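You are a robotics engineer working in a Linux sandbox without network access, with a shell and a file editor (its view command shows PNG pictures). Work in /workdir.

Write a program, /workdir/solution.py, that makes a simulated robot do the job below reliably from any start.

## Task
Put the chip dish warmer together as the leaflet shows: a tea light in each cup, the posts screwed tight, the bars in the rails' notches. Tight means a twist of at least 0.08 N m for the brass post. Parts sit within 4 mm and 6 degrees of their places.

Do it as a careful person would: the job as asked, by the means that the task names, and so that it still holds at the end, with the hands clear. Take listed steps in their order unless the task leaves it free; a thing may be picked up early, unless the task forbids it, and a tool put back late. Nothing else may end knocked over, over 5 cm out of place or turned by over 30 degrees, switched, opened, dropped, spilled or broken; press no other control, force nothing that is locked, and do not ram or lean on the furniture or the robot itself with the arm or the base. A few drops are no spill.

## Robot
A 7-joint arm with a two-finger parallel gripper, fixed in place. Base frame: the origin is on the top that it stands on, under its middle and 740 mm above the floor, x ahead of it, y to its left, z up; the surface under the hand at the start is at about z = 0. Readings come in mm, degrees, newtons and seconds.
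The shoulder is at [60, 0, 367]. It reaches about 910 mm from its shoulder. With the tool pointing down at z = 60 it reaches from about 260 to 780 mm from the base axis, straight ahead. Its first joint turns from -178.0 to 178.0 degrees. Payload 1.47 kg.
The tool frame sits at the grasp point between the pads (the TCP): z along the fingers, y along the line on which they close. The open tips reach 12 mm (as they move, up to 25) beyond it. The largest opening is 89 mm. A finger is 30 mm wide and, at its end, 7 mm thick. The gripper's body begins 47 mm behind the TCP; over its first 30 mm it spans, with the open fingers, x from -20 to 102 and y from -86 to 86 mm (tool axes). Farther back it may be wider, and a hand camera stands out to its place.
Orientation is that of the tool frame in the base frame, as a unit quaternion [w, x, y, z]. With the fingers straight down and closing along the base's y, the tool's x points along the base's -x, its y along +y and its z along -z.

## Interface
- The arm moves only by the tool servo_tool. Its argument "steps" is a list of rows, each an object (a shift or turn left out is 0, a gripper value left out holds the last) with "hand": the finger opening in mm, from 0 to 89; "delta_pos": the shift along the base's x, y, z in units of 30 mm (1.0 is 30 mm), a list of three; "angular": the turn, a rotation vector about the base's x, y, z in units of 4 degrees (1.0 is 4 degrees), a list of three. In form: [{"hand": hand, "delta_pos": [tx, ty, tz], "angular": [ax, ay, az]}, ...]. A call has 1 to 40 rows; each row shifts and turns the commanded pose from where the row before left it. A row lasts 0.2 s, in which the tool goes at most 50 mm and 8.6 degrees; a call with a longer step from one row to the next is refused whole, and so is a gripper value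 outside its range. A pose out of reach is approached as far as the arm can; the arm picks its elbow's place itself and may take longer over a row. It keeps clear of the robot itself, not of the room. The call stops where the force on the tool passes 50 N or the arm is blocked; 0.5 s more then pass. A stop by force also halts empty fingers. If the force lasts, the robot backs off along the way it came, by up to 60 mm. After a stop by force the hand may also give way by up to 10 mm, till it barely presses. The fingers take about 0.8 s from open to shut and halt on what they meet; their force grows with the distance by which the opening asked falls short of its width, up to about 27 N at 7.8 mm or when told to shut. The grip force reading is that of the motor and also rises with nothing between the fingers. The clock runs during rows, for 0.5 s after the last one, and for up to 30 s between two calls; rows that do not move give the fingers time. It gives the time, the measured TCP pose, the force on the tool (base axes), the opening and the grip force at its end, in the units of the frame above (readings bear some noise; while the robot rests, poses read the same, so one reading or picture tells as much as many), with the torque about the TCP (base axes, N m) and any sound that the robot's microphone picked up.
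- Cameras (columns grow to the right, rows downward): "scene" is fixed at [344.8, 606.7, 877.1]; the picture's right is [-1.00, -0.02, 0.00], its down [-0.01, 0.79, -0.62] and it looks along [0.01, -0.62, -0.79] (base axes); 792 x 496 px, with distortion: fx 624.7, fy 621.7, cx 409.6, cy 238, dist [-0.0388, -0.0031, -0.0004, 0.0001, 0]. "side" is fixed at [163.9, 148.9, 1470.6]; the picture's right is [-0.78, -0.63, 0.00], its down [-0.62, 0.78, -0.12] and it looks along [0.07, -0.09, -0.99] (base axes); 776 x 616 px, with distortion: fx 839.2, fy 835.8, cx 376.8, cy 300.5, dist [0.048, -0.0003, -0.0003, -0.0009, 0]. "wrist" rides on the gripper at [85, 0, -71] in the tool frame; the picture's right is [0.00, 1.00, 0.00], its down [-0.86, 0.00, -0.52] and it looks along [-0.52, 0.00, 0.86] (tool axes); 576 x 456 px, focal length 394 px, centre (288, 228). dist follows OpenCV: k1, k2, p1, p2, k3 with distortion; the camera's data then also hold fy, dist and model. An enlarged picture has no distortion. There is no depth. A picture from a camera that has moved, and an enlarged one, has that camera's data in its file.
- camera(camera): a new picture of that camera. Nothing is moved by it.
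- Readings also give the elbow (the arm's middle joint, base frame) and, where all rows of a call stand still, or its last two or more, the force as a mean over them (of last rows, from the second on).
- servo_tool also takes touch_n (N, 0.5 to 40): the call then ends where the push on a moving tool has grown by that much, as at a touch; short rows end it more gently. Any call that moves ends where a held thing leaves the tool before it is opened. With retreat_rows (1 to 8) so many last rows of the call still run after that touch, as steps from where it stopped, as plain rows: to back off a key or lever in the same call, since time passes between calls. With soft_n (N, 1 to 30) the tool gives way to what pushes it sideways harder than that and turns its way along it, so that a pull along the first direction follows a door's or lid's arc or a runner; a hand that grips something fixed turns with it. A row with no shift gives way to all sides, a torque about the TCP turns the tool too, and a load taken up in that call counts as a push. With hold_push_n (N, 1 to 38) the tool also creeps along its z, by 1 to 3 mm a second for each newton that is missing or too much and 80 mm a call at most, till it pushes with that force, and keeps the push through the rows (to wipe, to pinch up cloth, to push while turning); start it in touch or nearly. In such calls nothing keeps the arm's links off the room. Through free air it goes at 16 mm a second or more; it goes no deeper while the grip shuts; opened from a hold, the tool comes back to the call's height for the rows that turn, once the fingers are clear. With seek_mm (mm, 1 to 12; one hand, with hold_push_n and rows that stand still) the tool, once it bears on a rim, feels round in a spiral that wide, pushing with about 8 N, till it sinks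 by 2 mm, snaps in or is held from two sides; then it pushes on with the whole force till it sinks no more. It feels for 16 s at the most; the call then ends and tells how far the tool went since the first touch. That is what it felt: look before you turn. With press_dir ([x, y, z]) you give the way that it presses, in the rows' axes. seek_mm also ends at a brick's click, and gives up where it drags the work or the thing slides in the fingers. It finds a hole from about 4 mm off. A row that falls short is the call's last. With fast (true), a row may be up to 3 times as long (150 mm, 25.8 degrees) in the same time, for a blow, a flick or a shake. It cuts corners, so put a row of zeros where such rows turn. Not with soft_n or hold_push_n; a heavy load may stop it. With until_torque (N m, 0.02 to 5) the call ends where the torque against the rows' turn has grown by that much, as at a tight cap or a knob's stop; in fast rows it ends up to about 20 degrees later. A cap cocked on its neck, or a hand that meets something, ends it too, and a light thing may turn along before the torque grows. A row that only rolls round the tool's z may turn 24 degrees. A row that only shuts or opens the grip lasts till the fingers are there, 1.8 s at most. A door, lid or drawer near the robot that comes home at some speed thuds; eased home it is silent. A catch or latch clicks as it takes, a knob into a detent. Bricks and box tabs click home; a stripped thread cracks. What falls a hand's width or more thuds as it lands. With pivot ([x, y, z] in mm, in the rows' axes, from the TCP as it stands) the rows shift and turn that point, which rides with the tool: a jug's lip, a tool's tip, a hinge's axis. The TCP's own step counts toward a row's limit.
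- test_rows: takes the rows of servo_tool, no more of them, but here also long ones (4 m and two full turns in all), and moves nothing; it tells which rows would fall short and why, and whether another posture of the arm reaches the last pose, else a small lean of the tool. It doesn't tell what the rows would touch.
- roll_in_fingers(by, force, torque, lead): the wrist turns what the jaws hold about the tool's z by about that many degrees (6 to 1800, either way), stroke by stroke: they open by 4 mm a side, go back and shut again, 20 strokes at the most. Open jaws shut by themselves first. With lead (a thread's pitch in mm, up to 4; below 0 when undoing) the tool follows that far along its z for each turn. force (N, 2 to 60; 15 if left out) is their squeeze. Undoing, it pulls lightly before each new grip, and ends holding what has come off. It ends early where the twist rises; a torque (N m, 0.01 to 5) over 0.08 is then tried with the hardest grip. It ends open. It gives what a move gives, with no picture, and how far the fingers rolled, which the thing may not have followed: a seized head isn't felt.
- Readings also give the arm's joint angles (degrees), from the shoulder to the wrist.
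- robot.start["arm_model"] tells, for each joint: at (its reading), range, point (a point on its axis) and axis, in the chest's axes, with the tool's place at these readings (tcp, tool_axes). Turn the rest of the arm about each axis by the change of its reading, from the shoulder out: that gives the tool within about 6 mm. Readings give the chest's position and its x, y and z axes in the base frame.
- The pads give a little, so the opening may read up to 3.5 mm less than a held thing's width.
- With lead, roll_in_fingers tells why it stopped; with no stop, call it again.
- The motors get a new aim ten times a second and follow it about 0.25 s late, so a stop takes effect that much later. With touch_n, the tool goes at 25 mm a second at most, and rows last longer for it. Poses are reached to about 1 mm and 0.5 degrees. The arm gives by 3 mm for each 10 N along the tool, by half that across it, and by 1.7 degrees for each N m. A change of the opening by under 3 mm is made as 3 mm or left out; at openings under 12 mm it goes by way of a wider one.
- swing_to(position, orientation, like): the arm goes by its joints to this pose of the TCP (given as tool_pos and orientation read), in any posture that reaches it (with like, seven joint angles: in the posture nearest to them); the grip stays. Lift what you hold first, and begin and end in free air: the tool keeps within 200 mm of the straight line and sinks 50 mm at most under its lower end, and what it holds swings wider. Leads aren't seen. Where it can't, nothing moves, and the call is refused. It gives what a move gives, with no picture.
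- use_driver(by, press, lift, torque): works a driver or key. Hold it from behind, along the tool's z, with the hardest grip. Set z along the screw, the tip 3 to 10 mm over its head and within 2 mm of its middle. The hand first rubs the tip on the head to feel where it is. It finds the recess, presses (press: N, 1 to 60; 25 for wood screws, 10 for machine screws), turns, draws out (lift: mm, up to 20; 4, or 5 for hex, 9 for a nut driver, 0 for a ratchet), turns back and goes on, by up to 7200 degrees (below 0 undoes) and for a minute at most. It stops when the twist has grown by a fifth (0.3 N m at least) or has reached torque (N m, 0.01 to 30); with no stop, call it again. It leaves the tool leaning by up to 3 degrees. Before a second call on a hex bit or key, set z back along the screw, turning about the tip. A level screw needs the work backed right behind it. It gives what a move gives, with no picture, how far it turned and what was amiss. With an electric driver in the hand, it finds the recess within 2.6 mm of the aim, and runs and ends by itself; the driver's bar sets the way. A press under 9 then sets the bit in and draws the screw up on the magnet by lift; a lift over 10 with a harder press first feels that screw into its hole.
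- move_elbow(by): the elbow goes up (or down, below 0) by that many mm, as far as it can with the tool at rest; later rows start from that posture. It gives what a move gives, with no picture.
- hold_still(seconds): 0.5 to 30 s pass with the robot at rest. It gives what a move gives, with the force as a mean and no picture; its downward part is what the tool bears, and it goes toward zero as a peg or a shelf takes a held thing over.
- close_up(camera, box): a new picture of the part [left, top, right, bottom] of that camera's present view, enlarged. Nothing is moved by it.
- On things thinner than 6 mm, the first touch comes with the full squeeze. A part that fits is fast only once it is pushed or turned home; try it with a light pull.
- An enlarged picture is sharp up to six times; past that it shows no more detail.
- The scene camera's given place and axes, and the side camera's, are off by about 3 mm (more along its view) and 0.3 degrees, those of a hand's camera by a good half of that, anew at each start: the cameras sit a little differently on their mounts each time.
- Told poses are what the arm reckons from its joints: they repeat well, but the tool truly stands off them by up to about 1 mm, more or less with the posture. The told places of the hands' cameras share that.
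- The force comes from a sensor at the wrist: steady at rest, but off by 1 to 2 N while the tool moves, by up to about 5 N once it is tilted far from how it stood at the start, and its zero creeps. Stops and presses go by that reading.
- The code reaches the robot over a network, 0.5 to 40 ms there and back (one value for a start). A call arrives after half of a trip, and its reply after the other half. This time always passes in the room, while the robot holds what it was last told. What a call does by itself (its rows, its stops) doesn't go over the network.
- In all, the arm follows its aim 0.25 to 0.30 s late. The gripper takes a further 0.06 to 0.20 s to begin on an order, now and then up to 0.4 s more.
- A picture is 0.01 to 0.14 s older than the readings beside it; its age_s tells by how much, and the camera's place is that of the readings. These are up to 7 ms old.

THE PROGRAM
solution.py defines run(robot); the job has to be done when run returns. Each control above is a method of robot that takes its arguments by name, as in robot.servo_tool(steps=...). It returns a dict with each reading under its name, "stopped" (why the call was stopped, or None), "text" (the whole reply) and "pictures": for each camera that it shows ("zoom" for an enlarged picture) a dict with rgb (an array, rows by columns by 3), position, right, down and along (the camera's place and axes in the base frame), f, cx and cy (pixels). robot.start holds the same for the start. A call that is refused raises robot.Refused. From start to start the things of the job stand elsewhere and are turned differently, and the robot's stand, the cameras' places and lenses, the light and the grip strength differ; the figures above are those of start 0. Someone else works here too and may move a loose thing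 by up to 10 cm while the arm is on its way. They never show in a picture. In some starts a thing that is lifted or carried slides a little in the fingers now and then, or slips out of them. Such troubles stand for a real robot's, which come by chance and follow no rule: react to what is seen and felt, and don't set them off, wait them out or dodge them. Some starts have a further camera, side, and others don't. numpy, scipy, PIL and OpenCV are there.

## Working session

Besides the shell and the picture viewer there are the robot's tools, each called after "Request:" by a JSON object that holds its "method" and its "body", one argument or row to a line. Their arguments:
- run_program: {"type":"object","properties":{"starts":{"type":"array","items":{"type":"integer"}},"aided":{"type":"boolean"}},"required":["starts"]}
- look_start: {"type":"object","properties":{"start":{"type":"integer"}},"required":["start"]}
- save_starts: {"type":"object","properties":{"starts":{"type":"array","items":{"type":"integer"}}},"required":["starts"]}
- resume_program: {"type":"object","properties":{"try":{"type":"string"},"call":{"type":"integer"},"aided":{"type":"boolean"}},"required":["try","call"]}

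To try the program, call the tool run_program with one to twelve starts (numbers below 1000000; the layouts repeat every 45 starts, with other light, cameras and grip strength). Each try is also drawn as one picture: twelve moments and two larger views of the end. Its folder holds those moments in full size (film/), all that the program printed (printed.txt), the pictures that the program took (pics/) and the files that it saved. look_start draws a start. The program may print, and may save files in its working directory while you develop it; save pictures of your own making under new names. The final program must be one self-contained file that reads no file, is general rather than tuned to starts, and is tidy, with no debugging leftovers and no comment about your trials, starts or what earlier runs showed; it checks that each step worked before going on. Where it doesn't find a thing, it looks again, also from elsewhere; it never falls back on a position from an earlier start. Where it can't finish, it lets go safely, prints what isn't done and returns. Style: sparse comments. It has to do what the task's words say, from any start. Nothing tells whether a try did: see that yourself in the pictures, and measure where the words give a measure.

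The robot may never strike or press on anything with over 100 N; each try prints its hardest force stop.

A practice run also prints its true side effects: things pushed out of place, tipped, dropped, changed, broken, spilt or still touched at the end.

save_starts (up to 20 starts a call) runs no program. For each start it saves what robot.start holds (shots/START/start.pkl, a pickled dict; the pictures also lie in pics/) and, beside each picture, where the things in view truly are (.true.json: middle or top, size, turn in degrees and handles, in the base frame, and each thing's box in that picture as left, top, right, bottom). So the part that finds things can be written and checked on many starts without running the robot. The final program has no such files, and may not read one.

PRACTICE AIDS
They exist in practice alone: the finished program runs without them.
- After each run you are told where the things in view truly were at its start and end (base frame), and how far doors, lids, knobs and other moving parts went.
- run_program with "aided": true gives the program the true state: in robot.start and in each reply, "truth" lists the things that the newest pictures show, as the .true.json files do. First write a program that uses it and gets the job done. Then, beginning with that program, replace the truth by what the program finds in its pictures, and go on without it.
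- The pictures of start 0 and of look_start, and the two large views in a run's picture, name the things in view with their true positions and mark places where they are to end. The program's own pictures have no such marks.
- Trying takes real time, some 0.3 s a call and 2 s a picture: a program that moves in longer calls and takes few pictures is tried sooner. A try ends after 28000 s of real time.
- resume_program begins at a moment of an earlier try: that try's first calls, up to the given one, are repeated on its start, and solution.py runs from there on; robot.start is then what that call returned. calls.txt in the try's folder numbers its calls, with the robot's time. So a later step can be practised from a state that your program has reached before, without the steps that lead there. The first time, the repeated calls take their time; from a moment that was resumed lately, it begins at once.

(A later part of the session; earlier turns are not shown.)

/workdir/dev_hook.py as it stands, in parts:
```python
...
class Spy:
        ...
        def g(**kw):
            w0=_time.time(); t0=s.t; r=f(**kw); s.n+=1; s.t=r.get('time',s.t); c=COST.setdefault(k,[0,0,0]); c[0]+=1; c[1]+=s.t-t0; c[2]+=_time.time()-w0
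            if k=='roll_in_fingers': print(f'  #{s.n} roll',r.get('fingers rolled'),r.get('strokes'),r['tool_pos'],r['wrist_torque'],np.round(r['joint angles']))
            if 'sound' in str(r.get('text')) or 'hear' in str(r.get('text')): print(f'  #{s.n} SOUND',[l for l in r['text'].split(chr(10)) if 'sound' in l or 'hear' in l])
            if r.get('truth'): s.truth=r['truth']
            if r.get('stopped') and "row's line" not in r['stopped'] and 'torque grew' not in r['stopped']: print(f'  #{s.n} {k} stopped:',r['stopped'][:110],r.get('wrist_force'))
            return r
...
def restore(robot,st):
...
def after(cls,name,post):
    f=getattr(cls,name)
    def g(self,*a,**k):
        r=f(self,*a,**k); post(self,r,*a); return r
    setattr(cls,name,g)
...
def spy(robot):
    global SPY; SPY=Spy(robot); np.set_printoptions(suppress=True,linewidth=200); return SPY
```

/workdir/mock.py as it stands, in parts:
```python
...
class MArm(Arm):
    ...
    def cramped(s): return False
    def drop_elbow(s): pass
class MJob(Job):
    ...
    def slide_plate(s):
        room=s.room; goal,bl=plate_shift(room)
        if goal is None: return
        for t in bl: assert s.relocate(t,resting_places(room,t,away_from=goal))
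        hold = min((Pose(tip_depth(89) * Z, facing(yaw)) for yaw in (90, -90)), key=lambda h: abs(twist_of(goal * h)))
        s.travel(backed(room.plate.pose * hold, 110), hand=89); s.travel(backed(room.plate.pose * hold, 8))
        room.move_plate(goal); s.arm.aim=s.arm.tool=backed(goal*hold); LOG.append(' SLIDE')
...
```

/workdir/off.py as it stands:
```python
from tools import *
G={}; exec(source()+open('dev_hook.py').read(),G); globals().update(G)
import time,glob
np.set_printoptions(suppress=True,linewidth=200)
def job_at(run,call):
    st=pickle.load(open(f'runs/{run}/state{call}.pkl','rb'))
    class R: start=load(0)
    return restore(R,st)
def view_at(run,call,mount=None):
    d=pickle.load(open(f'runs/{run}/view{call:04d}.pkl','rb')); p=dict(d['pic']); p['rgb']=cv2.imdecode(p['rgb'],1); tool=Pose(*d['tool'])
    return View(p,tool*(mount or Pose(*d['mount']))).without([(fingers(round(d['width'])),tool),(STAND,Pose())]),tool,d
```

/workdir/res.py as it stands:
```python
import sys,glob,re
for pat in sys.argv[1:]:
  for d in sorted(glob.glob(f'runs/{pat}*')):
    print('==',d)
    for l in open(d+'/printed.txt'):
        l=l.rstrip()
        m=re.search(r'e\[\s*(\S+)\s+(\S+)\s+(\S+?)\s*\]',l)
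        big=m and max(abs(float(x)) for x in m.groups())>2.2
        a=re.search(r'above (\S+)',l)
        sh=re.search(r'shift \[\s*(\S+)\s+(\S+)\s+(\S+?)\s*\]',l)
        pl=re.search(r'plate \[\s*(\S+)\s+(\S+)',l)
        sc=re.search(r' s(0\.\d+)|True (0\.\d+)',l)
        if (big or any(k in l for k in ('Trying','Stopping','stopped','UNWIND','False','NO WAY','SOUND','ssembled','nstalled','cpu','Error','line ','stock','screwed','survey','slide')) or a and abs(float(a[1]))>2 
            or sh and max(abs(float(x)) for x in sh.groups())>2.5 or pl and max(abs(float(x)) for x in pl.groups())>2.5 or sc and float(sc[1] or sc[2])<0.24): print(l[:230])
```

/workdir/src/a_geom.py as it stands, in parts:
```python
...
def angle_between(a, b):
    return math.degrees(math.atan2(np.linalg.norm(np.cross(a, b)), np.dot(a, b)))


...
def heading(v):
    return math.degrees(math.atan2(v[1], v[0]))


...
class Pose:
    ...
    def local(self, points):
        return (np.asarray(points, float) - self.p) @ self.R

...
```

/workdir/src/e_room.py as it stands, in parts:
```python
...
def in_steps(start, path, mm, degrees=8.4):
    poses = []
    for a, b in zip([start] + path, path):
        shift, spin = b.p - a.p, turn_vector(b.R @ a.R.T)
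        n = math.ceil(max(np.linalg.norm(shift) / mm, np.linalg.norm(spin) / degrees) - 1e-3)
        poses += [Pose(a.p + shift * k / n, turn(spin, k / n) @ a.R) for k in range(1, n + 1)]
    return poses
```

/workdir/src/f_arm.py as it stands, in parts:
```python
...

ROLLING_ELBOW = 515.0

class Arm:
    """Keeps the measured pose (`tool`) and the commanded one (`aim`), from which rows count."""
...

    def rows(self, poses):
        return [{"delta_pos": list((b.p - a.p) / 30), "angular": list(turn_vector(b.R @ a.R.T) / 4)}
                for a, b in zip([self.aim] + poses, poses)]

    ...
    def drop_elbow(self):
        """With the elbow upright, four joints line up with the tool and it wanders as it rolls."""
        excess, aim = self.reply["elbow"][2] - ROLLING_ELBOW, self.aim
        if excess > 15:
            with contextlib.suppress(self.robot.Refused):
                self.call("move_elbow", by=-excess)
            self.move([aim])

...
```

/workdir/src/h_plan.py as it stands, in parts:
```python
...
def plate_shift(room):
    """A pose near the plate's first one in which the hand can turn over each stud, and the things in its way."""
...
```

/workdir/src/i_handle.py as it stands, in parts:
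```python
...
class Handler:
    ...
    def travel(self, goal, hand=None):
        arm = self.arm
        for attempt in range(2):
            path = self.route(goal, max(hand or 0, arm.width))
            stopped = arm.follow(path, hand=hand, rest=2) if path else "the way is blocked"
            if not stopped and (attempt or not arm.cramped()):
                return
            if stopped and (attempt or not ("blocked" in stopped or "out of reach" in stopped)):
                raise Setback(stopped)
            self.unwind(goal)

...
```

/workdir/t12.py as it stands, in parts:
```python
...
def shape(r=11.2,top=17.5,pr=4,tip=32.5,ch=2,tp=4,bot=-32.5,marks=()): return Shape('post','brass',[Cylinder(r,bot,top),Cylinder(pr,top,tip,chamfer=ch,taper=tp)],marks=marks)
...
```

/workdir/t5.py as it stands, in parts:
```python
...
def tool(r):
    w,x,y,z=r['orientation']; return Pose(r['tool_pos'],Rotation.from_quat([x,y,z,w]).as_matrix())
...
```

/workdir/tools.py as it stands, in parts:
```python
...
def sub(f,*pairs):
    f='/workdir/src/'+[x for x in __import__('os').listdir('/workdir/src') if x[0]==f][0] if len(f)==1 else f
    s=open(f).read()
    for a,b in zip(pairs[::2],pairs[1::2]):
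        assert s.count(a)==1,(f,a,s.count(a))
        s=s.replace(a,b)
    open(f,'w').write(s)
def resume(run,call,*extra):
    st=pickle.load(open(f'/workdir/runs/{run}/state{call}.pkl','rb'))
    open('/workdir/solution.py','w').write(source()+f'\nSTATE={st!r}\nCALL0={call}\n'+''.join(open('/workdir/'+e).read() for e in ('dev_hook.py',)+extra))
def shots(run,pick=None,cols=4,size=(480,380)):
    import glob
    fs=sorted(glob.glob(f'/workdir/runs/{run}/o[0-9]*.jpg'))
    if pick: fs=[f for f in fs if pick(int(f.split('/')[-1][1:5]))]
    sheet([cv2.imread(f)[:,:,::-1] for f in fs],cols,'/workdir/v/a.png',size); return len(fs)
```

```bash
cd /workdir; python3 res.py 031 032
```

```text
== runs/031_start46
  #10 UNWIND [-85. -26.  -2. 141.  -1.  64.   1.]
  #14 plate [-11.2  -2.7  -0.2] 0.43 s0.36 f0.99
  stock 16
-- #14 t=22 survey
Trying again: the plate didn't follow.
  stock [('rai', 134, -414, 18), ('rai', 89, -369, 18), ('bar', -54, -345, 18), ('bar', 65, -226, 18), ('bar', 25, -266, 18), ('bar', -14, -305, 18), ('cup', 602, 60, 17), ('cup', 509, -36, 17), ('pos', 316, 89, 21), ('pos', 270, 
  #35 servo_tool stopped: stopped in row 6: the force on the tool passed its limit at 50 N (the readings are from after the stop); the c [6.1, 6.4, 8.8]
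Trying again: the plate didn't follow.
  stock [('rai', 134, -414, 18), ('rai', 89, -369, 18), ('bar', -54, -345, 18), ('bar', 65, -226, 18), ('bar', 25, -266, 18), ('bar', -14, -305, 18), ('cup', 602, 60, 17), ('cup', 509, -36, 17), ('pos', 316, 89, 21), ('pos', 270, 
Trying again: the fingers missed the rings.
  stock [('rai', 134, -414, 18), ('rai', 89, -369, 18), ('bar', -54, -345, 18), ('bar', 65, -226, 18), ('bar', 25, -266, 18), ('bar', -14, -305, 18), ('cup', 602, 60, 17), ('cup', 509, -36, 17), ('pos', 316, 89, 21), ('pos', 270, 
Trying again: the fingers missed the rings.
  stock [('rai', 134, -414, 18), ('rai', 89, -369, 18), ('bar', -54, -345, 18), ('bar', 65, -226, 18), ('bar', 25, -266, 18), ('bar', -14, -305, 18), ('cup', 602, 60, 17), ('cup', 509, -36, 17), ('pos', 316, 89, 21), ('pos', 270, 
Trying again: the fingers missed the rings.
  stock [('rai', 134, -414, 18), ('rai', 89, -369, 18), ('bar', -54, -345, 18), ('bar', 65, -226, 18), ('bar', 25, -266, 18), ('bar', -14, -305, 18), ('cup', 602, 60, 17), ('cup', 509, -36, 17), ('pos', 316, 89, 21), ('pos', 270, 
Trying again: the fingers missed the rings.
  stock [('rai', 134, -414, 18), ('rai', 89, -369, 18), ('bar', -54, -345, 18), ('bar', 65, -226, 18), ('bar', 25, -266, 18), ('bar', -14, -305, 18), ('cup', 602, 60, 17), ('cup', 509, -36, 17), ('pos', 316, 89, 21), ('pos', 270, 
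Trying again: the fingers missed the rings.
  stock [('rai', 134, -414, 18), ('rai', 89, -369, 18), ('bar', -54, -345, 18), ('bar', 65, -226, 18), ('bar', 25, -266, 18), ('bar', -14, -305, 18), ('cup', 602, 60, 17), ('cup', 509, -36, 17), ('pos', 316, 89, 21), ('pos', 270, 
Stopping: too many setbacks.
Not installed: 3 x cup, 3 x tea light, 4 x post, 2 x rail, 4 x bar
{'camera': [29.0, 0.0, 29.0], 'servo_tool': [72.0, 137.0, 129.0], 'swing_to': [1.0, 4.0, 3.0]} cpu 34
== runs/031_start53
  #11 plate [ 3.5  0.2 -0.2] 0.03 s0.44 f0.98
  stock 16
-- #11 t=14 survey
-- #24 t=52 slide_plate
Trying again: the cup is not where it was.
  stock [('rai', 399, -122, 18), ('rai', 322, -50, 18), ('bar', 205, -133, 18), ('bar', 205, 35, 18), ('bar', 201, -200, 9), ('bar', 204, -77, 18), ('pos', 100, 478, 11), ('pos', 140, 434, 21), ('pos', 78, 441, 11), ('pos', 37, 55
Trying again: no way to set the cup down.
  stock [('rai', 399, -122, 18), ('rai', 322, -50, 18), ('bar', 205, -133, 18), ('bar', 205, 35, 18), ('bar', 201, -200, 9), ('bar', 204, -77, 18), ('pos', 100, 478, 11), ('pos', 140, 434, 21), ('pos', 78, 441, 11), ('pos', 37, 55
  #163 screwed True -163:0.00 240:0.02 -238:-0.01 240:0.02 -240:0.00 240:0.03 -241:0.00 240:0.02 -240:0.00 240:-0.10!J-10 6:0.08 6:0.14 6:0.34 37:0.00 [-16.  59.  69. 130. -76.  56.  43.]
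  #167 refit post e[ 0.1 -0.1 -4.4] tilt 106/90 s0.66 f0.96
  #167 NO WAY post at [143. 431.  17.] lean 55 twist -48 w 36.8 Fz 0.1
Trying again: no way to set the post down.
  stock [('rai', 399, -122, 18), ('rai', 322, -50, 18), ('bar', 205, -133, 18), ('bar', 205, 35, 18), ('bar', 201, -200, 9), ('bar', 204, -77, 18), ('pos', 182, 424, 21), ('pos', 38, 550, 11), ('pos', 100, 479, 15)]
  #221 screwed True -182:0.01 240:0.02 -240:0.01 240:0.01 -240:0.02 240:0.02 -240:0.01 240:0.02 -240:0.00 240:-0.10!J-16 6:0.13 6:0.14 6:0.19 60:0.01 [-20.  69.  77. 144. -87.  66.  62.]
  #261 screwed True -171:0.00 240:0.00 -240:0.01 240:0.00 -240:0.01 240:0.00 -240:0.01 240:0.02 -240:0.00 240:-0.09!J-15 6:0.09 6:0.10 6:0.15 6:0.18 42:0.00 [-68.  85.  81. 148. -94.  80.  51.]
  #311 screwed True -164:0.02 240:0.00 -222:0.01 240:-0.01 -245:0.01 240:0.03 -248:0.01 240:0.02 -248:0.02 240:-0.02!J12 6:0.14 6:0.15 6:0.32 14:0.01 [ 106.  -30. -100.  169.  -81.   30.   44.]
  #360 above 6.7 F [-0.1 -0.8 -2.4] J [ 99.  12. -50. 147.  26.  37.  14.]
  #361 servo_tool stopped: stopped in row 3: it sank and bears again, or is held from two sides; the commanded pose is now the measured o [-0.6, 0.8, -2.2]
  #363 seated bar True 0.32 [-1.7  1.3  0.2] [0.2 0.1 0.2] e[-2.7  0.7 -1. ] tilt 1/0
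  #391 seated bar True 0.34 [ 1.8  1.8 -1.6] [0.6 2.6 0.1] e[-2.5  1.  -1. ] tilt 1/0
All assembled.
{'camera': [79.0, 0.0, 83.0], 'servo_tool': [311.0, 764.0, 1269.0], 'move_elbow': [2.0, 3.0, 3.0]} cpu 50
```

```bash
cd /workdir
grep -v "stock \[" runs/031_start46/printed.txt | head -24 | cut -c1-200; sed -n 10,48p runs/031_start46/calls.txt | tr '\n' ';'; python3 -c "
from tools import *
print(shots('031_start46',lambda n:14<n<=45,cols=3,size=(576,456)))"
```

```text
  #10 UNWIND [-85. -26.  -2. 141.  -1.  64.   1.]
  #14 plate [-11.2  -2.7  -0.2] 0.43 s0.36 f0.99
  stock 16
-- #14 t=22 survey
  #16 plate [ 0.9 -1.3 -0.1] -0.08 s0.40 f0.99
  #23 plate [-0.3  0.7 -0.2] 0.16 s0.38 f0.99
Trying again: the plate didn't follow.
  #27 plate [-0.4  0.4 -0.1] 0.09 s0.35 f0.99
-- #27 t=59 recover
  #29 plate [ 0.1 -0.9 -0.1] -0.38 s0.39 f0.99
  #35 servo_tool stopped: stopped in row 6: the force on the tool passed its limit at 50 N (the readings are from after the stop); the c [6.1, 6.4, 8.8]
  #38 plate [-1.6  0.3 -0. ] -1.32 s0.33 f0.99
Trying again: the plate didn't follow.
  #42 plate [ 0.   1.5 -0.1] 0.17 s0.34 f0.99
-- #42 t=77 recover
  #44 plate [ 0.8  0.  -0.1] -0.02 s0.35 f0.99
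Trying again: the fingers missed the rings.
  #54 plate [-0.3  0.  -0.1] 0.05 s0.34 f0.99
-- #54 t=89 recover
  #56 plate [ 0.8 -0.4 -0. ] 0.06 s0.35 f0.99
Trying again: the fingers missed the rings.
  #66 plate [-0.7 -0.8  0.1] -0.45 s0.33 f0.99
-- #66 t=102 recover
  #68 plate [ 0.5  0.9 -0.1] 0.35 s0.36 f0.99
10 19.0 s swing_to;11 20.6 s servo_tool;12 20.6 s camera;13 22.4 s servo_tool;14 22.4 s camera;15 44.5 s servo_tool;16 44.6 s camera;17 46.7 s servo_tool;18 48.5 s servo_tool;19 49.3 s servo_tool;20 51.3 s servo_tool;21 53.8 s servo_tool;22 55.6 s servo_tool;23 55.6 s camera;24 57.5 s servo_tool;25 57.5 s camera;26 59.0 s servo_tool;27 59.0 s camera;28 61.2 s servo_tool;29 61.2 s camera;30 63.2 s servo_tool;31 64.0 s servo_tool;32 65.8 s servo_tool;33 66.6 s servo_tool;34 67.7 s servo_tool;35 69.4 s servo_tool;36 71.8 s servo_tool;37 73.6 s servo_tool;38 73.6 s camera;39 75.6 s servo_tool;40 75.7 s camera;41 77.1 s servo_tool;42 77.1 s camera;43 79.4 s servo_tool;44 79.4 s camera;45 81.7 s servo_tool;46 82.5 s servo_tool;47 83.2 s servo_tool;48 84.0 s servo_tool;9
```

View /workdir/v/a.png

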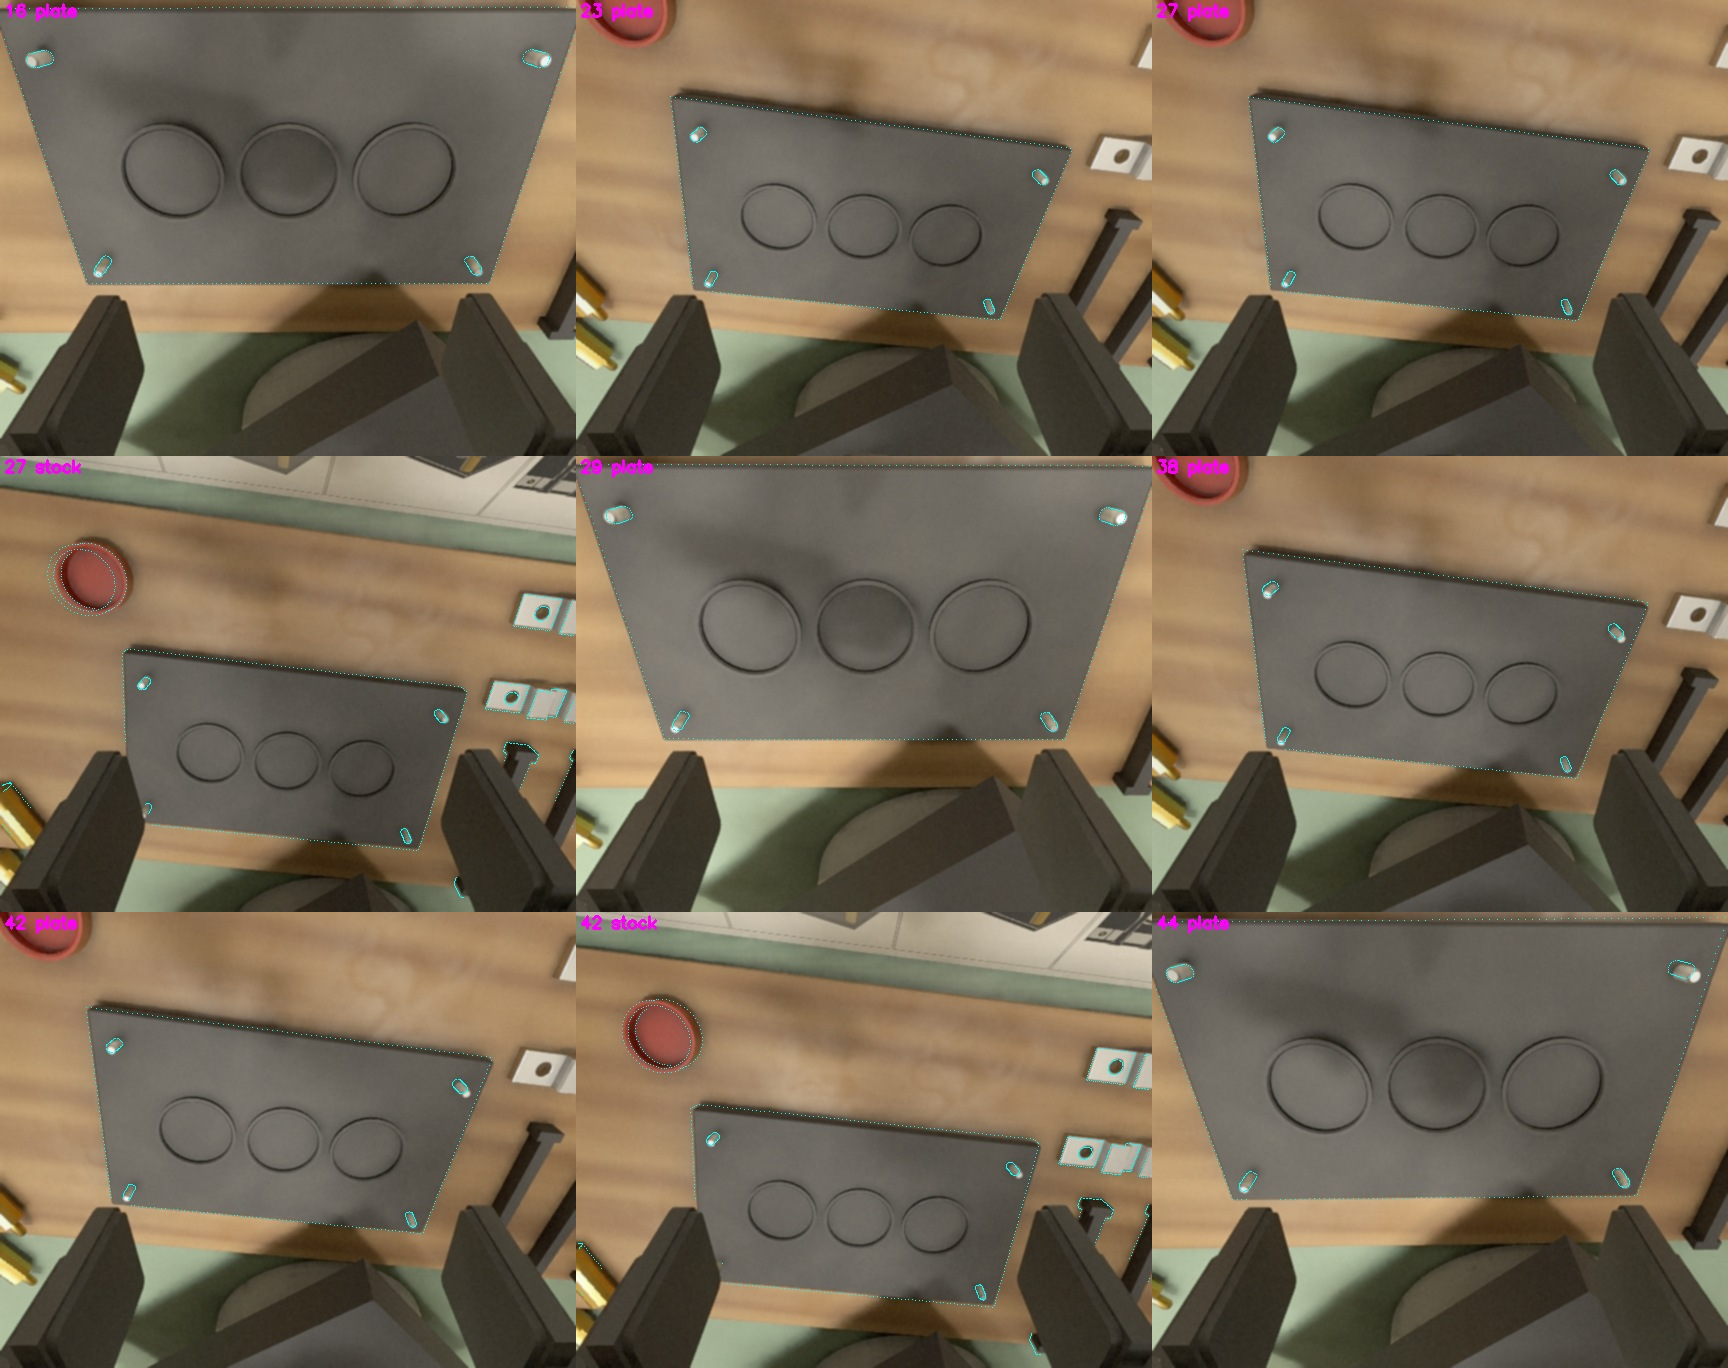

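View /workdir/runs/031_start46/film.png

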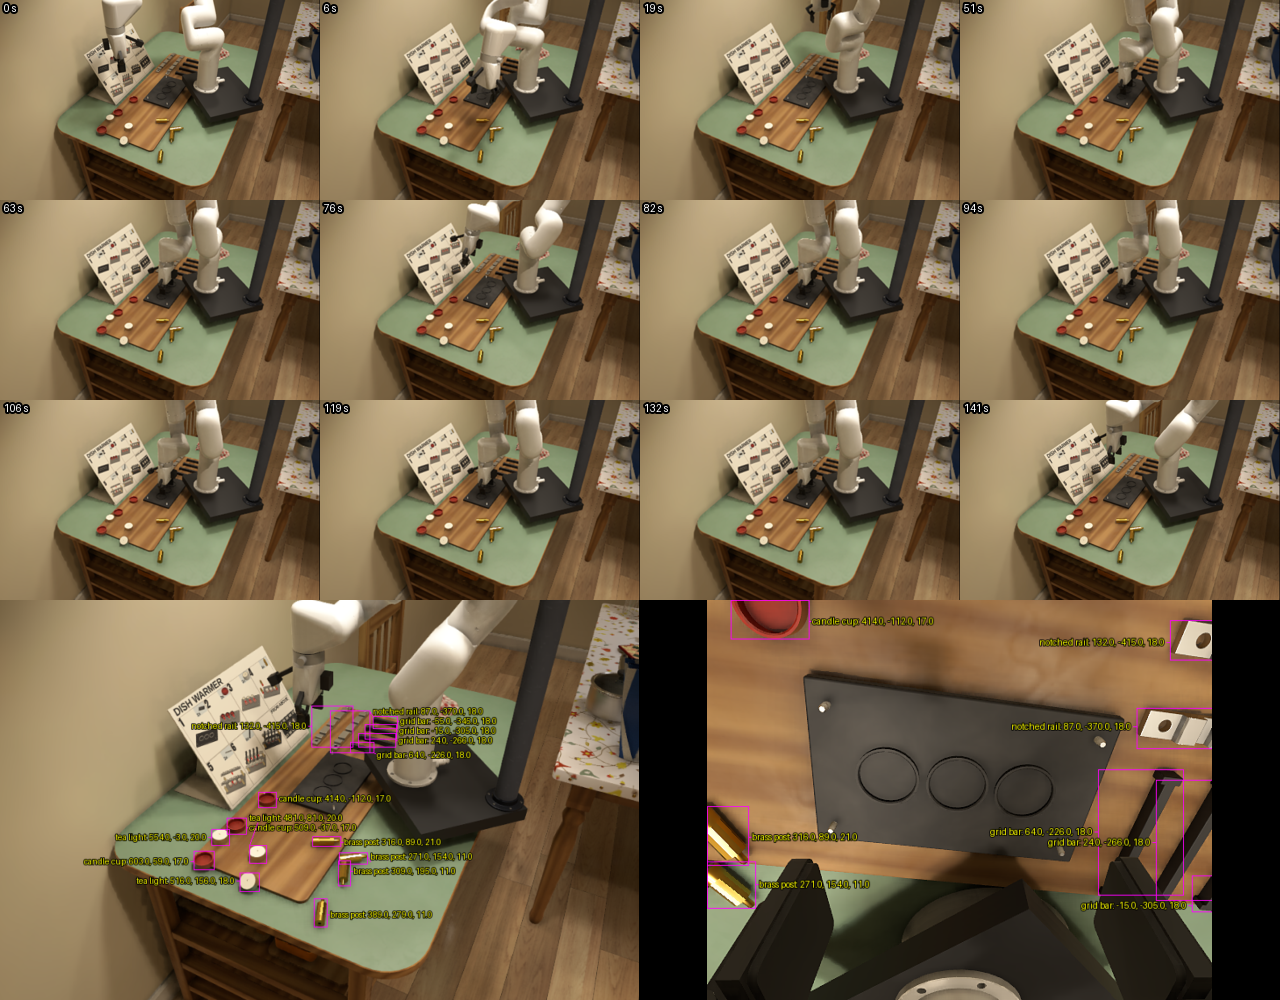

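```bash
cd /workdir; sed -n '/#16[3-9] /,/#200/p' runs/031_start53/printed.txt | cut -c1-170; grep -B12 "#311" runs/031_start53/printed.txt | cut -c1-170;  grep -B6 "no way to set the cup" runs/031_start53/printed.txt | cut -c1-170; grep -B3 -A8 "cup is not where" runs/031_start53/printed.txt | cut -c1-400
python3 - <<'E'
from tools import *
sub('f','''    def rows(self, poses):''','''    def lined_up(self):
        """With the upper arm and the forearm upright, four joints line up with the tool, and it wanders."""
        return np.abs(self.joints[[1, 5]]).max() < 38

    def rows(self, poses):''',
'''        """With the elbow upright, four joints line up with the tool and it wanders as it rolls."""
''','''        """Swings the elbow out to the side, where the last joint alone rolls the tool."""
''','ROLLING_ELBOW = 515.0','LOW_ELBOW = 515.0','- ROLLING_ELBOW','- LOW_ELBOW')
sub('i','''            if not stopped and (attempt or not arm.cramped()):
                return
''','''            if not stopped and (attempt or not arm.cramped()):
                return arm.drop_elbow() if arm.lined_up() else None
''')
E
cat > dev_g.py <<'E'
after(Arm,'note',lambda s,r,*a: SPY and print(f'    n#{SPY.n}',s.tool.p.round(1),f'tilt {angle_between(s.tool.R[:,2],-Z):.1f}',s.width,s.force,s.joints.round(),(s.reply.get('stopped') or '')[:50]))
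def run(robot):
    job=restore(spy(robot),STATE)
    try: job.slide_plate()
    except Setback as e: print('SETBACK',e)
E
python3 -c "
from tools import *; resume('031_start46',14,'dev_g.py')"
```

```text
  #163 screwed True -163:0.00 240:0.02 -238:-0.01 240:0.02 -240:0.00 240:0.03 -241:0.00 240:0.02 -240:0.00 240:-0.10!J-10 6:0.08 6:0.14 6:0.34 37:0.00 [-16.  59.  69. 130
  #165 seated post True 0.49 [0.7 0.1 1.3] [-1.  -0.3 -0.3] e[ 0.  -1.3 -1.8] tilt 1/0
-- #165 t=292 insert
  #167 refit post e[ 0.1 -0.1 -4.4] tilt 106/90 s0.66 f0.96
  #167 NO WAY post at [143. 431.  17.] lean 55 twist -48 w 36.8 Fz 0.1
  #169 refit post e[-0.5 -0.4 -0.2] tilt 90/90 s0.54 f0.95
  #171 refit post e[-0.1 -0.1 -0. ] tilt 90/90 s0.66 f0.97
  #173 picked post at [143. 431.  21.] lean -0 twist 47 w 64.8 Fz -1.6
Trying again: no way to set the post down.
  #176 load post shift [ 0.7 -0.  -0. ] [ 0. -0. -0.] e[-0.8  0.1 -0.3] tilt 90/90 w 64.8 s0.70 f0.96
  #178 above 0.4 F [ 0.2 -0.2  0.1] J [  5.  69.  66. 126. -85.  58.   4.]
-- #179 t=316 set down
  #184 plate [ 1.2 -0.3 -0.1] -0.17 s0.45 f0.99
  stock [('rai', 399, -122, 18), ('rai', 322, -50, 18), ('bar', 205, -133, 18), ('bar', 205, 35, 18), ('bar', 201, -200, 9), ('bar', 204, -77, 18), ('pos', 182, 424, 21),
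-- #184 t=321 recover
  #186 refit post e[ 0.   0.4 -0.3] tilt 90/90 s0.54 f0.95
  #188 picked post at [182. 424.  21.] lean 55 twist -43 w 21.6 Fz -1.4
  #190 load post shift [-0.7  0.  -0.2] [ 0.  0. -0.] e[-0.  -0.4  0.2] tilt 0/0 w 21.1 s0.68 f0.88
  #192 above 0.1 F [ 0.2 -0.4  0.1] J [ 20.  81.  69.  96. -56.  91.  47.]
-- #193 t=338 set down
  #195 refit post e[ 0.   0.  -0.5] tilt 0/0 s0.52 f0.93
  #200 picked post at [155. 399.  42.] lean -0 twist -2 w 22.1 Fz -1.7
  #271 above 0.4 F [-0.1  0.  -1.2] J [  1.  88.  77. 128. -97.  79.  38.]
-- #272 t=519 set down
  #274 refit post e[-0.1 -0.6 -0.1] tilt 90/90 s0.47 f0.91
  #276 picked post at [155. 429.  21.] lean -30 twist 14 w 21.1 Fz -1.4
  #278 load post shift [ 0.6 -0.1  0.1] [-0.  -0.1 -0. ] e[-0.7 -0.4 -0.4] tilt 0/1 w 21.1 s0.42 f0.96
  #280 above 0.3 F [ 0.  -0.7  0.4] J [  26.   84.   59.  148. -147.  119.  143.]
-- #281 t=535 set down
  #283 refit post e[-0.7 -0.4 -0.5] tilt 0/0 s0.50 f0.94
  #288 picked post at [154. 399.  43.] lean 0 twist -1 w 22.1 Fz -1.4
  #292 load post shift [-0.3  0.   0. ] [-0. -0.  0.] e[-0.5  0.1 -0.3] tilt 1/1 w 22.1 s0.52 f0.92
  #292 plate [-0.5 -0.4 -0. ] -0.09 s0.51 f0.99
  #297 above 0.3 F [-0.8  0.  -1.4] J [ 116.  -11. -104.  172.  -62.   12.   44.]
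  #311 screwed True -164:0.02 240:0.00 -222:0.01 240:-0.01 -245:0.01 240:0.03 -248:0.01 240:0.02 -248:0.02 240:-0.02!J12 6:0.14 6:0.15 6:0.32 14:0.01 [ 106.  -30. -100.  
  #37 plate [ 0.2 -0.3  0. ] -0.39 s0.51 f0.99
  #42 above 1.8 F [ 0.   0.1 -0.5] J [ 12.  16.  15. 160. -40.   6.  23.]
  #45 seated cup True 0.53 [0.  1.9 0.9] [0.1 0.6 0.2] e[ 1.2  0.8 -0.6] tilt 1/0
-- #45 t=94 insert
  #47 refit cup e[-0.2  0.  -0. ] tilt 0/0 s0.52 f0.95
  #50 picked cup at [323. 471.  17.] lean -0 twist -46 w 46.0 Fz -0.3
Trying again: no way to set the cup down.
  #13 plate [ 0.4  0.4 -0.1] -0.04 s0.44 f0.99
  #24 plate [-0.2 -0.3 -0.2] -0.14 s0.44 f0.99
-- #24 t=52 slide_plate
Trying again: the cup is not where it was.
  #31 plate [-0.4  0.1 -0.1] 0.14 s0.42 f0.99
  stock [('rai', 399, -122, 18), ('rai', 322, -50, 18), ('bar', 205, -133, 18), ('bar', 205, 35, 18), ('bar', 201, -200, 9), ('bar', 204, -77, 18), ('pos', 100, 478, 11), ('pos', 140, 434, 21), ('pos', 78, 441, 11), ('pos', 37, 551, 11), ('tea', 230, 391, 19), ('tea', 207, 470, 19), ('cup', 388, 490, 17), ('cup', 323, 471, 17), ('cup', 365, 592, 17), ('tea', 271, 490, 21)]
-- #31 t=59 recover
  #33 refit cup e[ 0.1 -0.1 -0. ] tilt 0/0 s0.50 f0.91
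  #35 picked cup at [388. 490.  17.] lean 0 twist 4 w 46.0 Fz -0.1
  #37 load cup shift [-0.4  0.   0.1] [-0. -0. -0.] e[-0.4  0.2 -0.3] tilt 0/0 w 46.0 s0.54 f0.99
  #37 plate [ 0.2 -0.3  0. ] -0.39 s0.51 f0.99
  #42 above 1.8 F [ 0.   0.1 -0.5] J [ 12.  16.  15. 160. -40.   6.  23.]
```

Request:
{"method": "resume_program", "body": {
  "try": "031_start46",
  "call": 14,
  "aided": true
}}

```text
start 46: the program ran to its end; ended at 42 s after 15 calls; force stops 1, the hardest at 50 N; side effects: none; picture: runs/032_start46/film.png
truly, at the start (base frame, mm): candle cup middle [603.0, 59.0, 17.0], turned 80.0 degrees; tea light middle [516.0, 156.0, 18.0], turned -169.0 degrees; candle cup middle [509.0, -37.0, 17.0], turned 135.0 degrees; tea light middle [554.0, -3.0, 20.0], turned 46.0 degrees; candle cup middle [414.0, -112.0, 17.0], turned 71.0 degrees; tea light middle [481.0, 81.0, 20.0], turned 119.0 degrees; notched rail middle [132.0, -415.0, 18.0], turned -135.0 degrees; notched rail middle [87.0, -370.0, 18.0], turned -135.0 degrees; grid bar middle [64.0, -226.0, 18.0], turned -135.0 degrees; grid bar middle [24.0, -266.0, 18.0], turned -135.0 degrees; grid bar middle [-15.0, -305.0, 18.0], turned -135.0 degrees; grid bar middle [-55.0, -345.0, 18.0], turned -135.0 degrees; brass post middle [389.0, 279.0, 11.0], turned 156.0 degrees; brass post middle [316.0, 89.0, 21.0], turned 75.0 degrees; brass post middle [309.0, 195.0, 11.0], turned -23.0 degrees; brass post middle [271.0, 154.0, 11.0], turned -98.0 degrees
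truly, at the end (base frame, mm): candle cup middle [603.0, 59.0, 17.0], turned 80.0 degrees; tea light middle [516.0, 156.0, 18.0], turned -169.0 degrees; candle cup middle [509.0, -37.0, 17.0], turned 135.0 degrees; tea light middle [554.0, -3.0, 20.0], turned 46.0 degrees; candle cup middle [414.0, -112.0, 17.0], turned 71.0 degrees; tea light middle [481.0, 81.0, 20.0], turned 119.0 degrees; notched rail middle [132.0, -415.0, 18.0], turned -135.0 degrees; notched rail middle [87.0, -370.0, 18.0], turned -135.0 degrees; grid bar middle [64.0, -226.0, 18.0], turned -135.0 degrees; grid bar middle [24.0, -266.0, 18.0], turned -135.0 degrees; grid bar middle [-15.0, -305.0, 18.0], turned -135.0 degrees; grid bar middle [-55.0, -345.0, 18.0], turned -135.0 degrees; brass post middle [389.0, 279.0, 11.0], turned 156.0 degrees; brass post middle [316.0, 89.0, 21.0], turned 75.0 degrees; brass post middle [309.0, 195.0, 11.0], turned -23.0 degrees; brass post middle [271.0, 154.0, 11.0], turned -98.0 degrees
    n#14 [ -47.  -297.4  242.6] tilt 9.7 88.9 [ 0.2 -0.1  0.2] [-102.  -31.   -8.  163.   -7.   39.    5.] 
    n#15 [ 225.6 -126.2  145.2] tilt 0.3 88.9 [0.1 0.  0.2] [-45. -33.  13. 180.  12.  33.  -0.] 
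    n#16 [ 225.5 -125.5  145.2] tilt 0.2 88.9 [0.2 0.  0. ] [ 12. -62. -72. 175. -69.  64.  52.] 
    n#17 [ 226.3 -127.   145.4] tilt 0.3 88.9 [-0.1  0.   0. ] [ 12. -62. -72. 175. -70.  64.  52.] 
  #18 plate [ 0.3 -0.9 -0.1] -0.15 s0.46 f0.99
    n#19 [ 227.  -126.8   44.3] tilt 0.0 88.9 [0.1 0.2 0.1] [  39.  -53. -112.  168. -103.   50.   70.] 
    n#20 [ 227.2 -125.6   44.2] tilt 0.0 88.9 [ 0.1 -0.1  0. ] [  39.  -53. -112.  168. -103.   50.   69.] 
    n#21 [ 226.8 -127.    44.2] tilt 0.0 88.9 [0.2 0.  0.1] [  39.  -53. -112.  168. -103.   49.   70.] 
    n#22 [ 226.1 -125.5   44.1] tilt 0.1 88.9 [-0.1 -0.1  0.1] [  39.  -53. -112.  168. -103.   49.   69.] 
    n#23 [ 226.1 -125.8   36.1] tilt 0.0 88.9 [ 0.4 -0.2  0.6] [  41.  -54. -115.  167. -106.   50.   70.] stopped in row 7: the force on the tool changed by
    n#24 [ 225.9 -125.8   38.4] tilt 0.0 88.9 [ 0.  -0.1  0.1] [  40.  -54. -114.  168. -105.   50.   70.] 
    n#25 [ 225.7 -127.2   38.8] tilt 0.2 81.9 [-0.9 -3.8  0.1] [  40.  -54. -114.  168. -105.   50.   70.] 
  #26 servo_tool stopped: stopped in row 4: the force on the tool passed its limit at 50 N (the readings are from after the stop); the c [0.7, -1.6, 0.5]
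    n#26 [ 233.3 -129.6   38.8] tilt 0.2 81.9 [ 0.7 -1.6  0.5] [  42.  -54. -114.  166. -104.   50.   68.] stopped in row 4: the force on the tool passed its
    n#27 [ 231.6 -129.2   82.8] tilt 0.3 88.9 [-0.1  0.  -0.2] [ 29. -50. -96. 171. -89.  50.  61.] 
    n#28 [ 267.8 -158.4  198.3] tilt 5.0 88.9 [ 0.1 -0.2  0. ] [ 18. -63. -63. 167. -62.  66.  44.] 
  #29 plate [ 1.2  0.6 -0.2] 0.63 s0.37 f0.99
SETBACK the plate didn't follow
```

View /workdir/runs/032_start46/film.png

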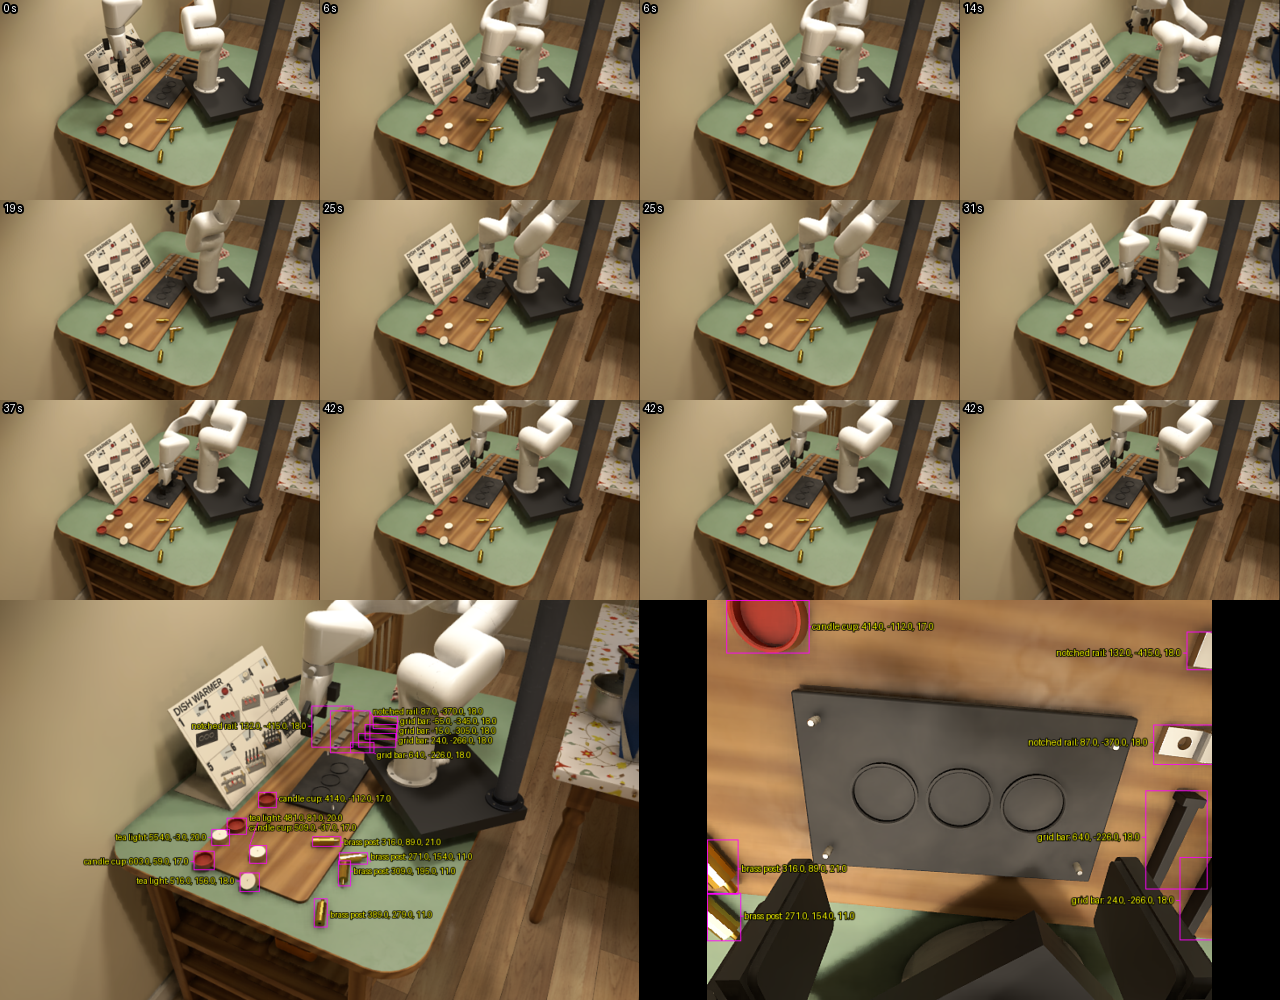

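```bash
cd /workdir; cat > t21.py <<'E'
from off import *
for run,call in (('031_start46',14),('031_start53',11),('025_start5',11)):
    job=job_at(run,call); r=job.room; g,b=plate_shift(r)
    print(r.plate.pose.p.round(1),round(heading(r.plate.pose.R[:,0]),1),'->',g.p.round(1),round(heading(g.R[:,0]),1),r.plate.pose.local(g.p).round(1),[t.shape.name for t in b])
E
python3 t21.py; ls runs/032_start46/film
```

```text
[ 226.  -125.8   23.8] 45.4 -> [ 260.6 -145.8   24. ] 55.4 [ 10.1 -38.7   0.2] []
[249.8 219.5  23.8] 90.0 -> [284.4 239.5  24. ] 105.0 [ 20.  -34.7   0.2] []
[261.1 -91.8  23.9] 44.9 -> [ 295.7 -111.8   24. ] 64.9 [ 10.4 -38.6   0.1] []
00_0s.png
01_6s.png
02_6s.png
03_14s.png
04_19s.png
05_25s.png
06_25s.png
07_31s.png
08_37s.png
09_42s.png
10_42s.png
11_42s.png
```

```bash
cd /workdir; cat >> dev_g.py <<'E'
_f=Arm.follow
def follow(s,path,**k):
    if k.get('step')==4 and k.get('rest')==2:
        for p in in_steps(s.aim,path,3):
            r=_f(s,[p]); print('       aim',p.p.round(1),'T',s.torque)
            if r: return r
        return None
    return _f(s,path,**k)
Arm.follow=follow
E
python3 -c "
from tools import *; resume('031_start46',14,'dev_g.py')"
```

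```text
(no output)
```

Request:
{"method": "resume_program", "body": {
  "try": "031_start46",
  "call": 14
}}

```text
start 46: the program ran to its end; ended at 43 s after 16 calls; force stops 0; side effects: none; picture: runs/033_start46/film.png
truly, at the start (base frame, mm): candle cup middle [603.0, 59.0, 17.0], turned 80.0 degrees; tea light middle [516.0, 156.0, 18.0], turned -169.0 degrees; candle cup middle [509.0, -37.0, 17.0], turned 135.0 degrees; tea light middle [554.0, -3.0, 20.0], turned 46.0 degrees; candle cup middle [414.0, -112.0, 17.0], turned 71.0 degrees; tea light middle [481.0, 81.0, 20.0], turned 119.0 degrees; notched rail middle [132.0, -415.0, 18.0], turned -135.0 degrees; notched rail middle [87.0, -370.0, 18.0], turned -135.0 degrees; grid bar middle [64.0, -226.0, 18.0], turned -135.0 degrees; grid bar middle [24.0, -266.0, 18.0], turned -135.0 degrees; grid bar middle [-15.0, -305.0, 18.0], turned -135.0 degrees; grid bar middle [-55.0, -345.0, 18.0], turned -135.0 degrees; brass post middle [389.0, 279.0, 11.0], turned 156.0 degrees; brass post middle [316.0, 89.0, 21.0], turned 75.0 degrees; brass post middle [309.0, 195.0, 11.0], turned -23.0 degrees; brass post middle [271.0, 154.0, 11.0], turned -98.0 degrees
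truly, at the end (base frame, mm): candle cup middle [603.0, 59.0, 17.0], turned 80.0 degrees; tea light middle [516.0, 156.0, 18.0], turned -169.0 degrees; candle cup middle [509.0, -37.0, 17.0], turned 135.0 degrees; tea light middle [554.0, -3.0, 20.0], turned 46.0 degrees; candle cup middle [414.0, -112.0, 17.0], turned 71.0 degrees; tea light middle [481.0, 81.0, 20.0], turned 119.0 degrees; notched rail middle [132.0, -415.0, 18.0], turned -135.0 degrees; notched rail middle [87.0, -370.0, 18.0], turned -135.0 degrees; grid bar middle [64.0, -226.0, 18.0], turned -135.0 degrees; grid bar middle [24.0, -266.0, 18.0], turned -135.0 degrees; grid bar middle [-15.0, -305.0, 18.0], turned -135.0 degrees; grid bar middle [-55.0, -345.0, 18.0], turned -135.0 degrees; brass post middle [389.0, 279.0, 11.0], turned 156.0 degrees; brass post middle [316.0, 89.0, 21.0], turned 75.0 degrees; brass post middle [309.0, 195.0, 11.0], turned -23.0 degrees; brass post middle [271.0, 154.0, 11.0], turned -98.0 degrees
    n#14 [ -47.1 -297.4  242.6] tilt 9.7 88.9 [ 0.2 -0.1  0.2] [-102.  -31.   -8.  163.   -7.   39.    5.] 
    n#15 [ 225.4 -125.7  145.5] tilt 0.4 88.9 [0.2 0.  0.2] [-45. -33.  13. 180.  13.  33.   0.] 
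    n#16 [ 225.9 -125.4  145.6] tilt 0.3 88.9 [0.2 0.  0. ] [ 12. -62. -72. 175. -69.  64.  52.] 
    n#17 [ 225.2 -126.5  145.7] tilt 0.1 88.9 [ 0.   0.1 -0.1] [ 12. -62. -72. 175. -69.  64.  51.] 
  #18 plate [ 0.2 -0.5 -0.2] 0.01 s0.45 f0.99
    n#19 [ 226.4 -127.1   42.8] tilt 0.1 88.9 [0.  0.1 0.2] [  39.  -53. -113.  168. -104.   50.   70.] 
    n#20 [ 226.5 -125.7   42.9] tilt 0.1 88.9 [0.2 0.  0.1] [  39.  -53. -113.  168. -104.   50.   69.] 
    n#21 [ 227.1 -125.8   35.8] tilt 0.1 88.9 [ 0.  -0.2  0.7] [  41.  -54. -115.  167. -106.   50.   70.] stopped in row 7: the force on the tool changed by
    n#22 [ 226.8 -125.7   39.1] tilt 0.1 88.9 [-0.1  0.   0.1] [  40.  -54. -114.  168. -105.   50.   70.] 
    n#23 [ 226.  -127.2   39.6] tilt 0.4 81.5 [-3.8 -1.9  6.7] [  40.  -54. -114.  168. -105.   50.   70.] 
    n#24 [ 226.1 -127.2   39.7] tilt 0.7 81.5 [-8.8 -1.2  1.4] [  41.  -54. -114.  167. -104.   50.   70.] 
       aim [ 229.  -126.4   38.8] T [ 0.26 -0.03 -0.39]
    n#25 [ 226.6 -127.4   39.8] tilt 1.0 81.5 [-11.2   1.5   8.6] [  41.  -54. -113.  167. -103.   51.   70.] 
       aim [ 231.4 -127.8   38.9] T [-0.4   0.63 -0.89]
    n#26 [ 227.9 -127.    40.9] tilt 1.6 80.8 [-15.3   4.8  11.8] [  42.  -54. -113.  167. -103.   51.   71.] 
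       aim [ 233.8 -129.3   38.9] T [-0.69  0.63 -1.33]
  #27 servo_tool stopped: stopped in row 1: the held thing left the tool; the commanded pose is now the measured one [-1.3, 2.1, 11.1]
    n#27 [ 234.8 -125.3   46.1] tilt 1.2 67.2 [-1.3  2.1 11.1] [  43.  -53. -111.  167. -100.   51.   67.] stopped in row 1: the held thing left the tool; th
       aim [ 236.2 -130.7   38.9] T [-0.02  0.    0.26]
    n#28 [ 234.4 -128.    87.7] tilt 1.1 88.9 [ 0.1 -0.2  0.2] [ 30. -50. -94. 171. -86.  52.  60.] 
    n#29 [ 282.6 -165.3  191.1] tilt 0.3 88.9 [ 0.   0.  -0.1] [ 28. -58. -69. 161. -60.  67.  44.] 
  #30 plate [-6.   4.5 -0.1] -3.67 s0.33 f0.99
SETBACK the plate didn't follow
```

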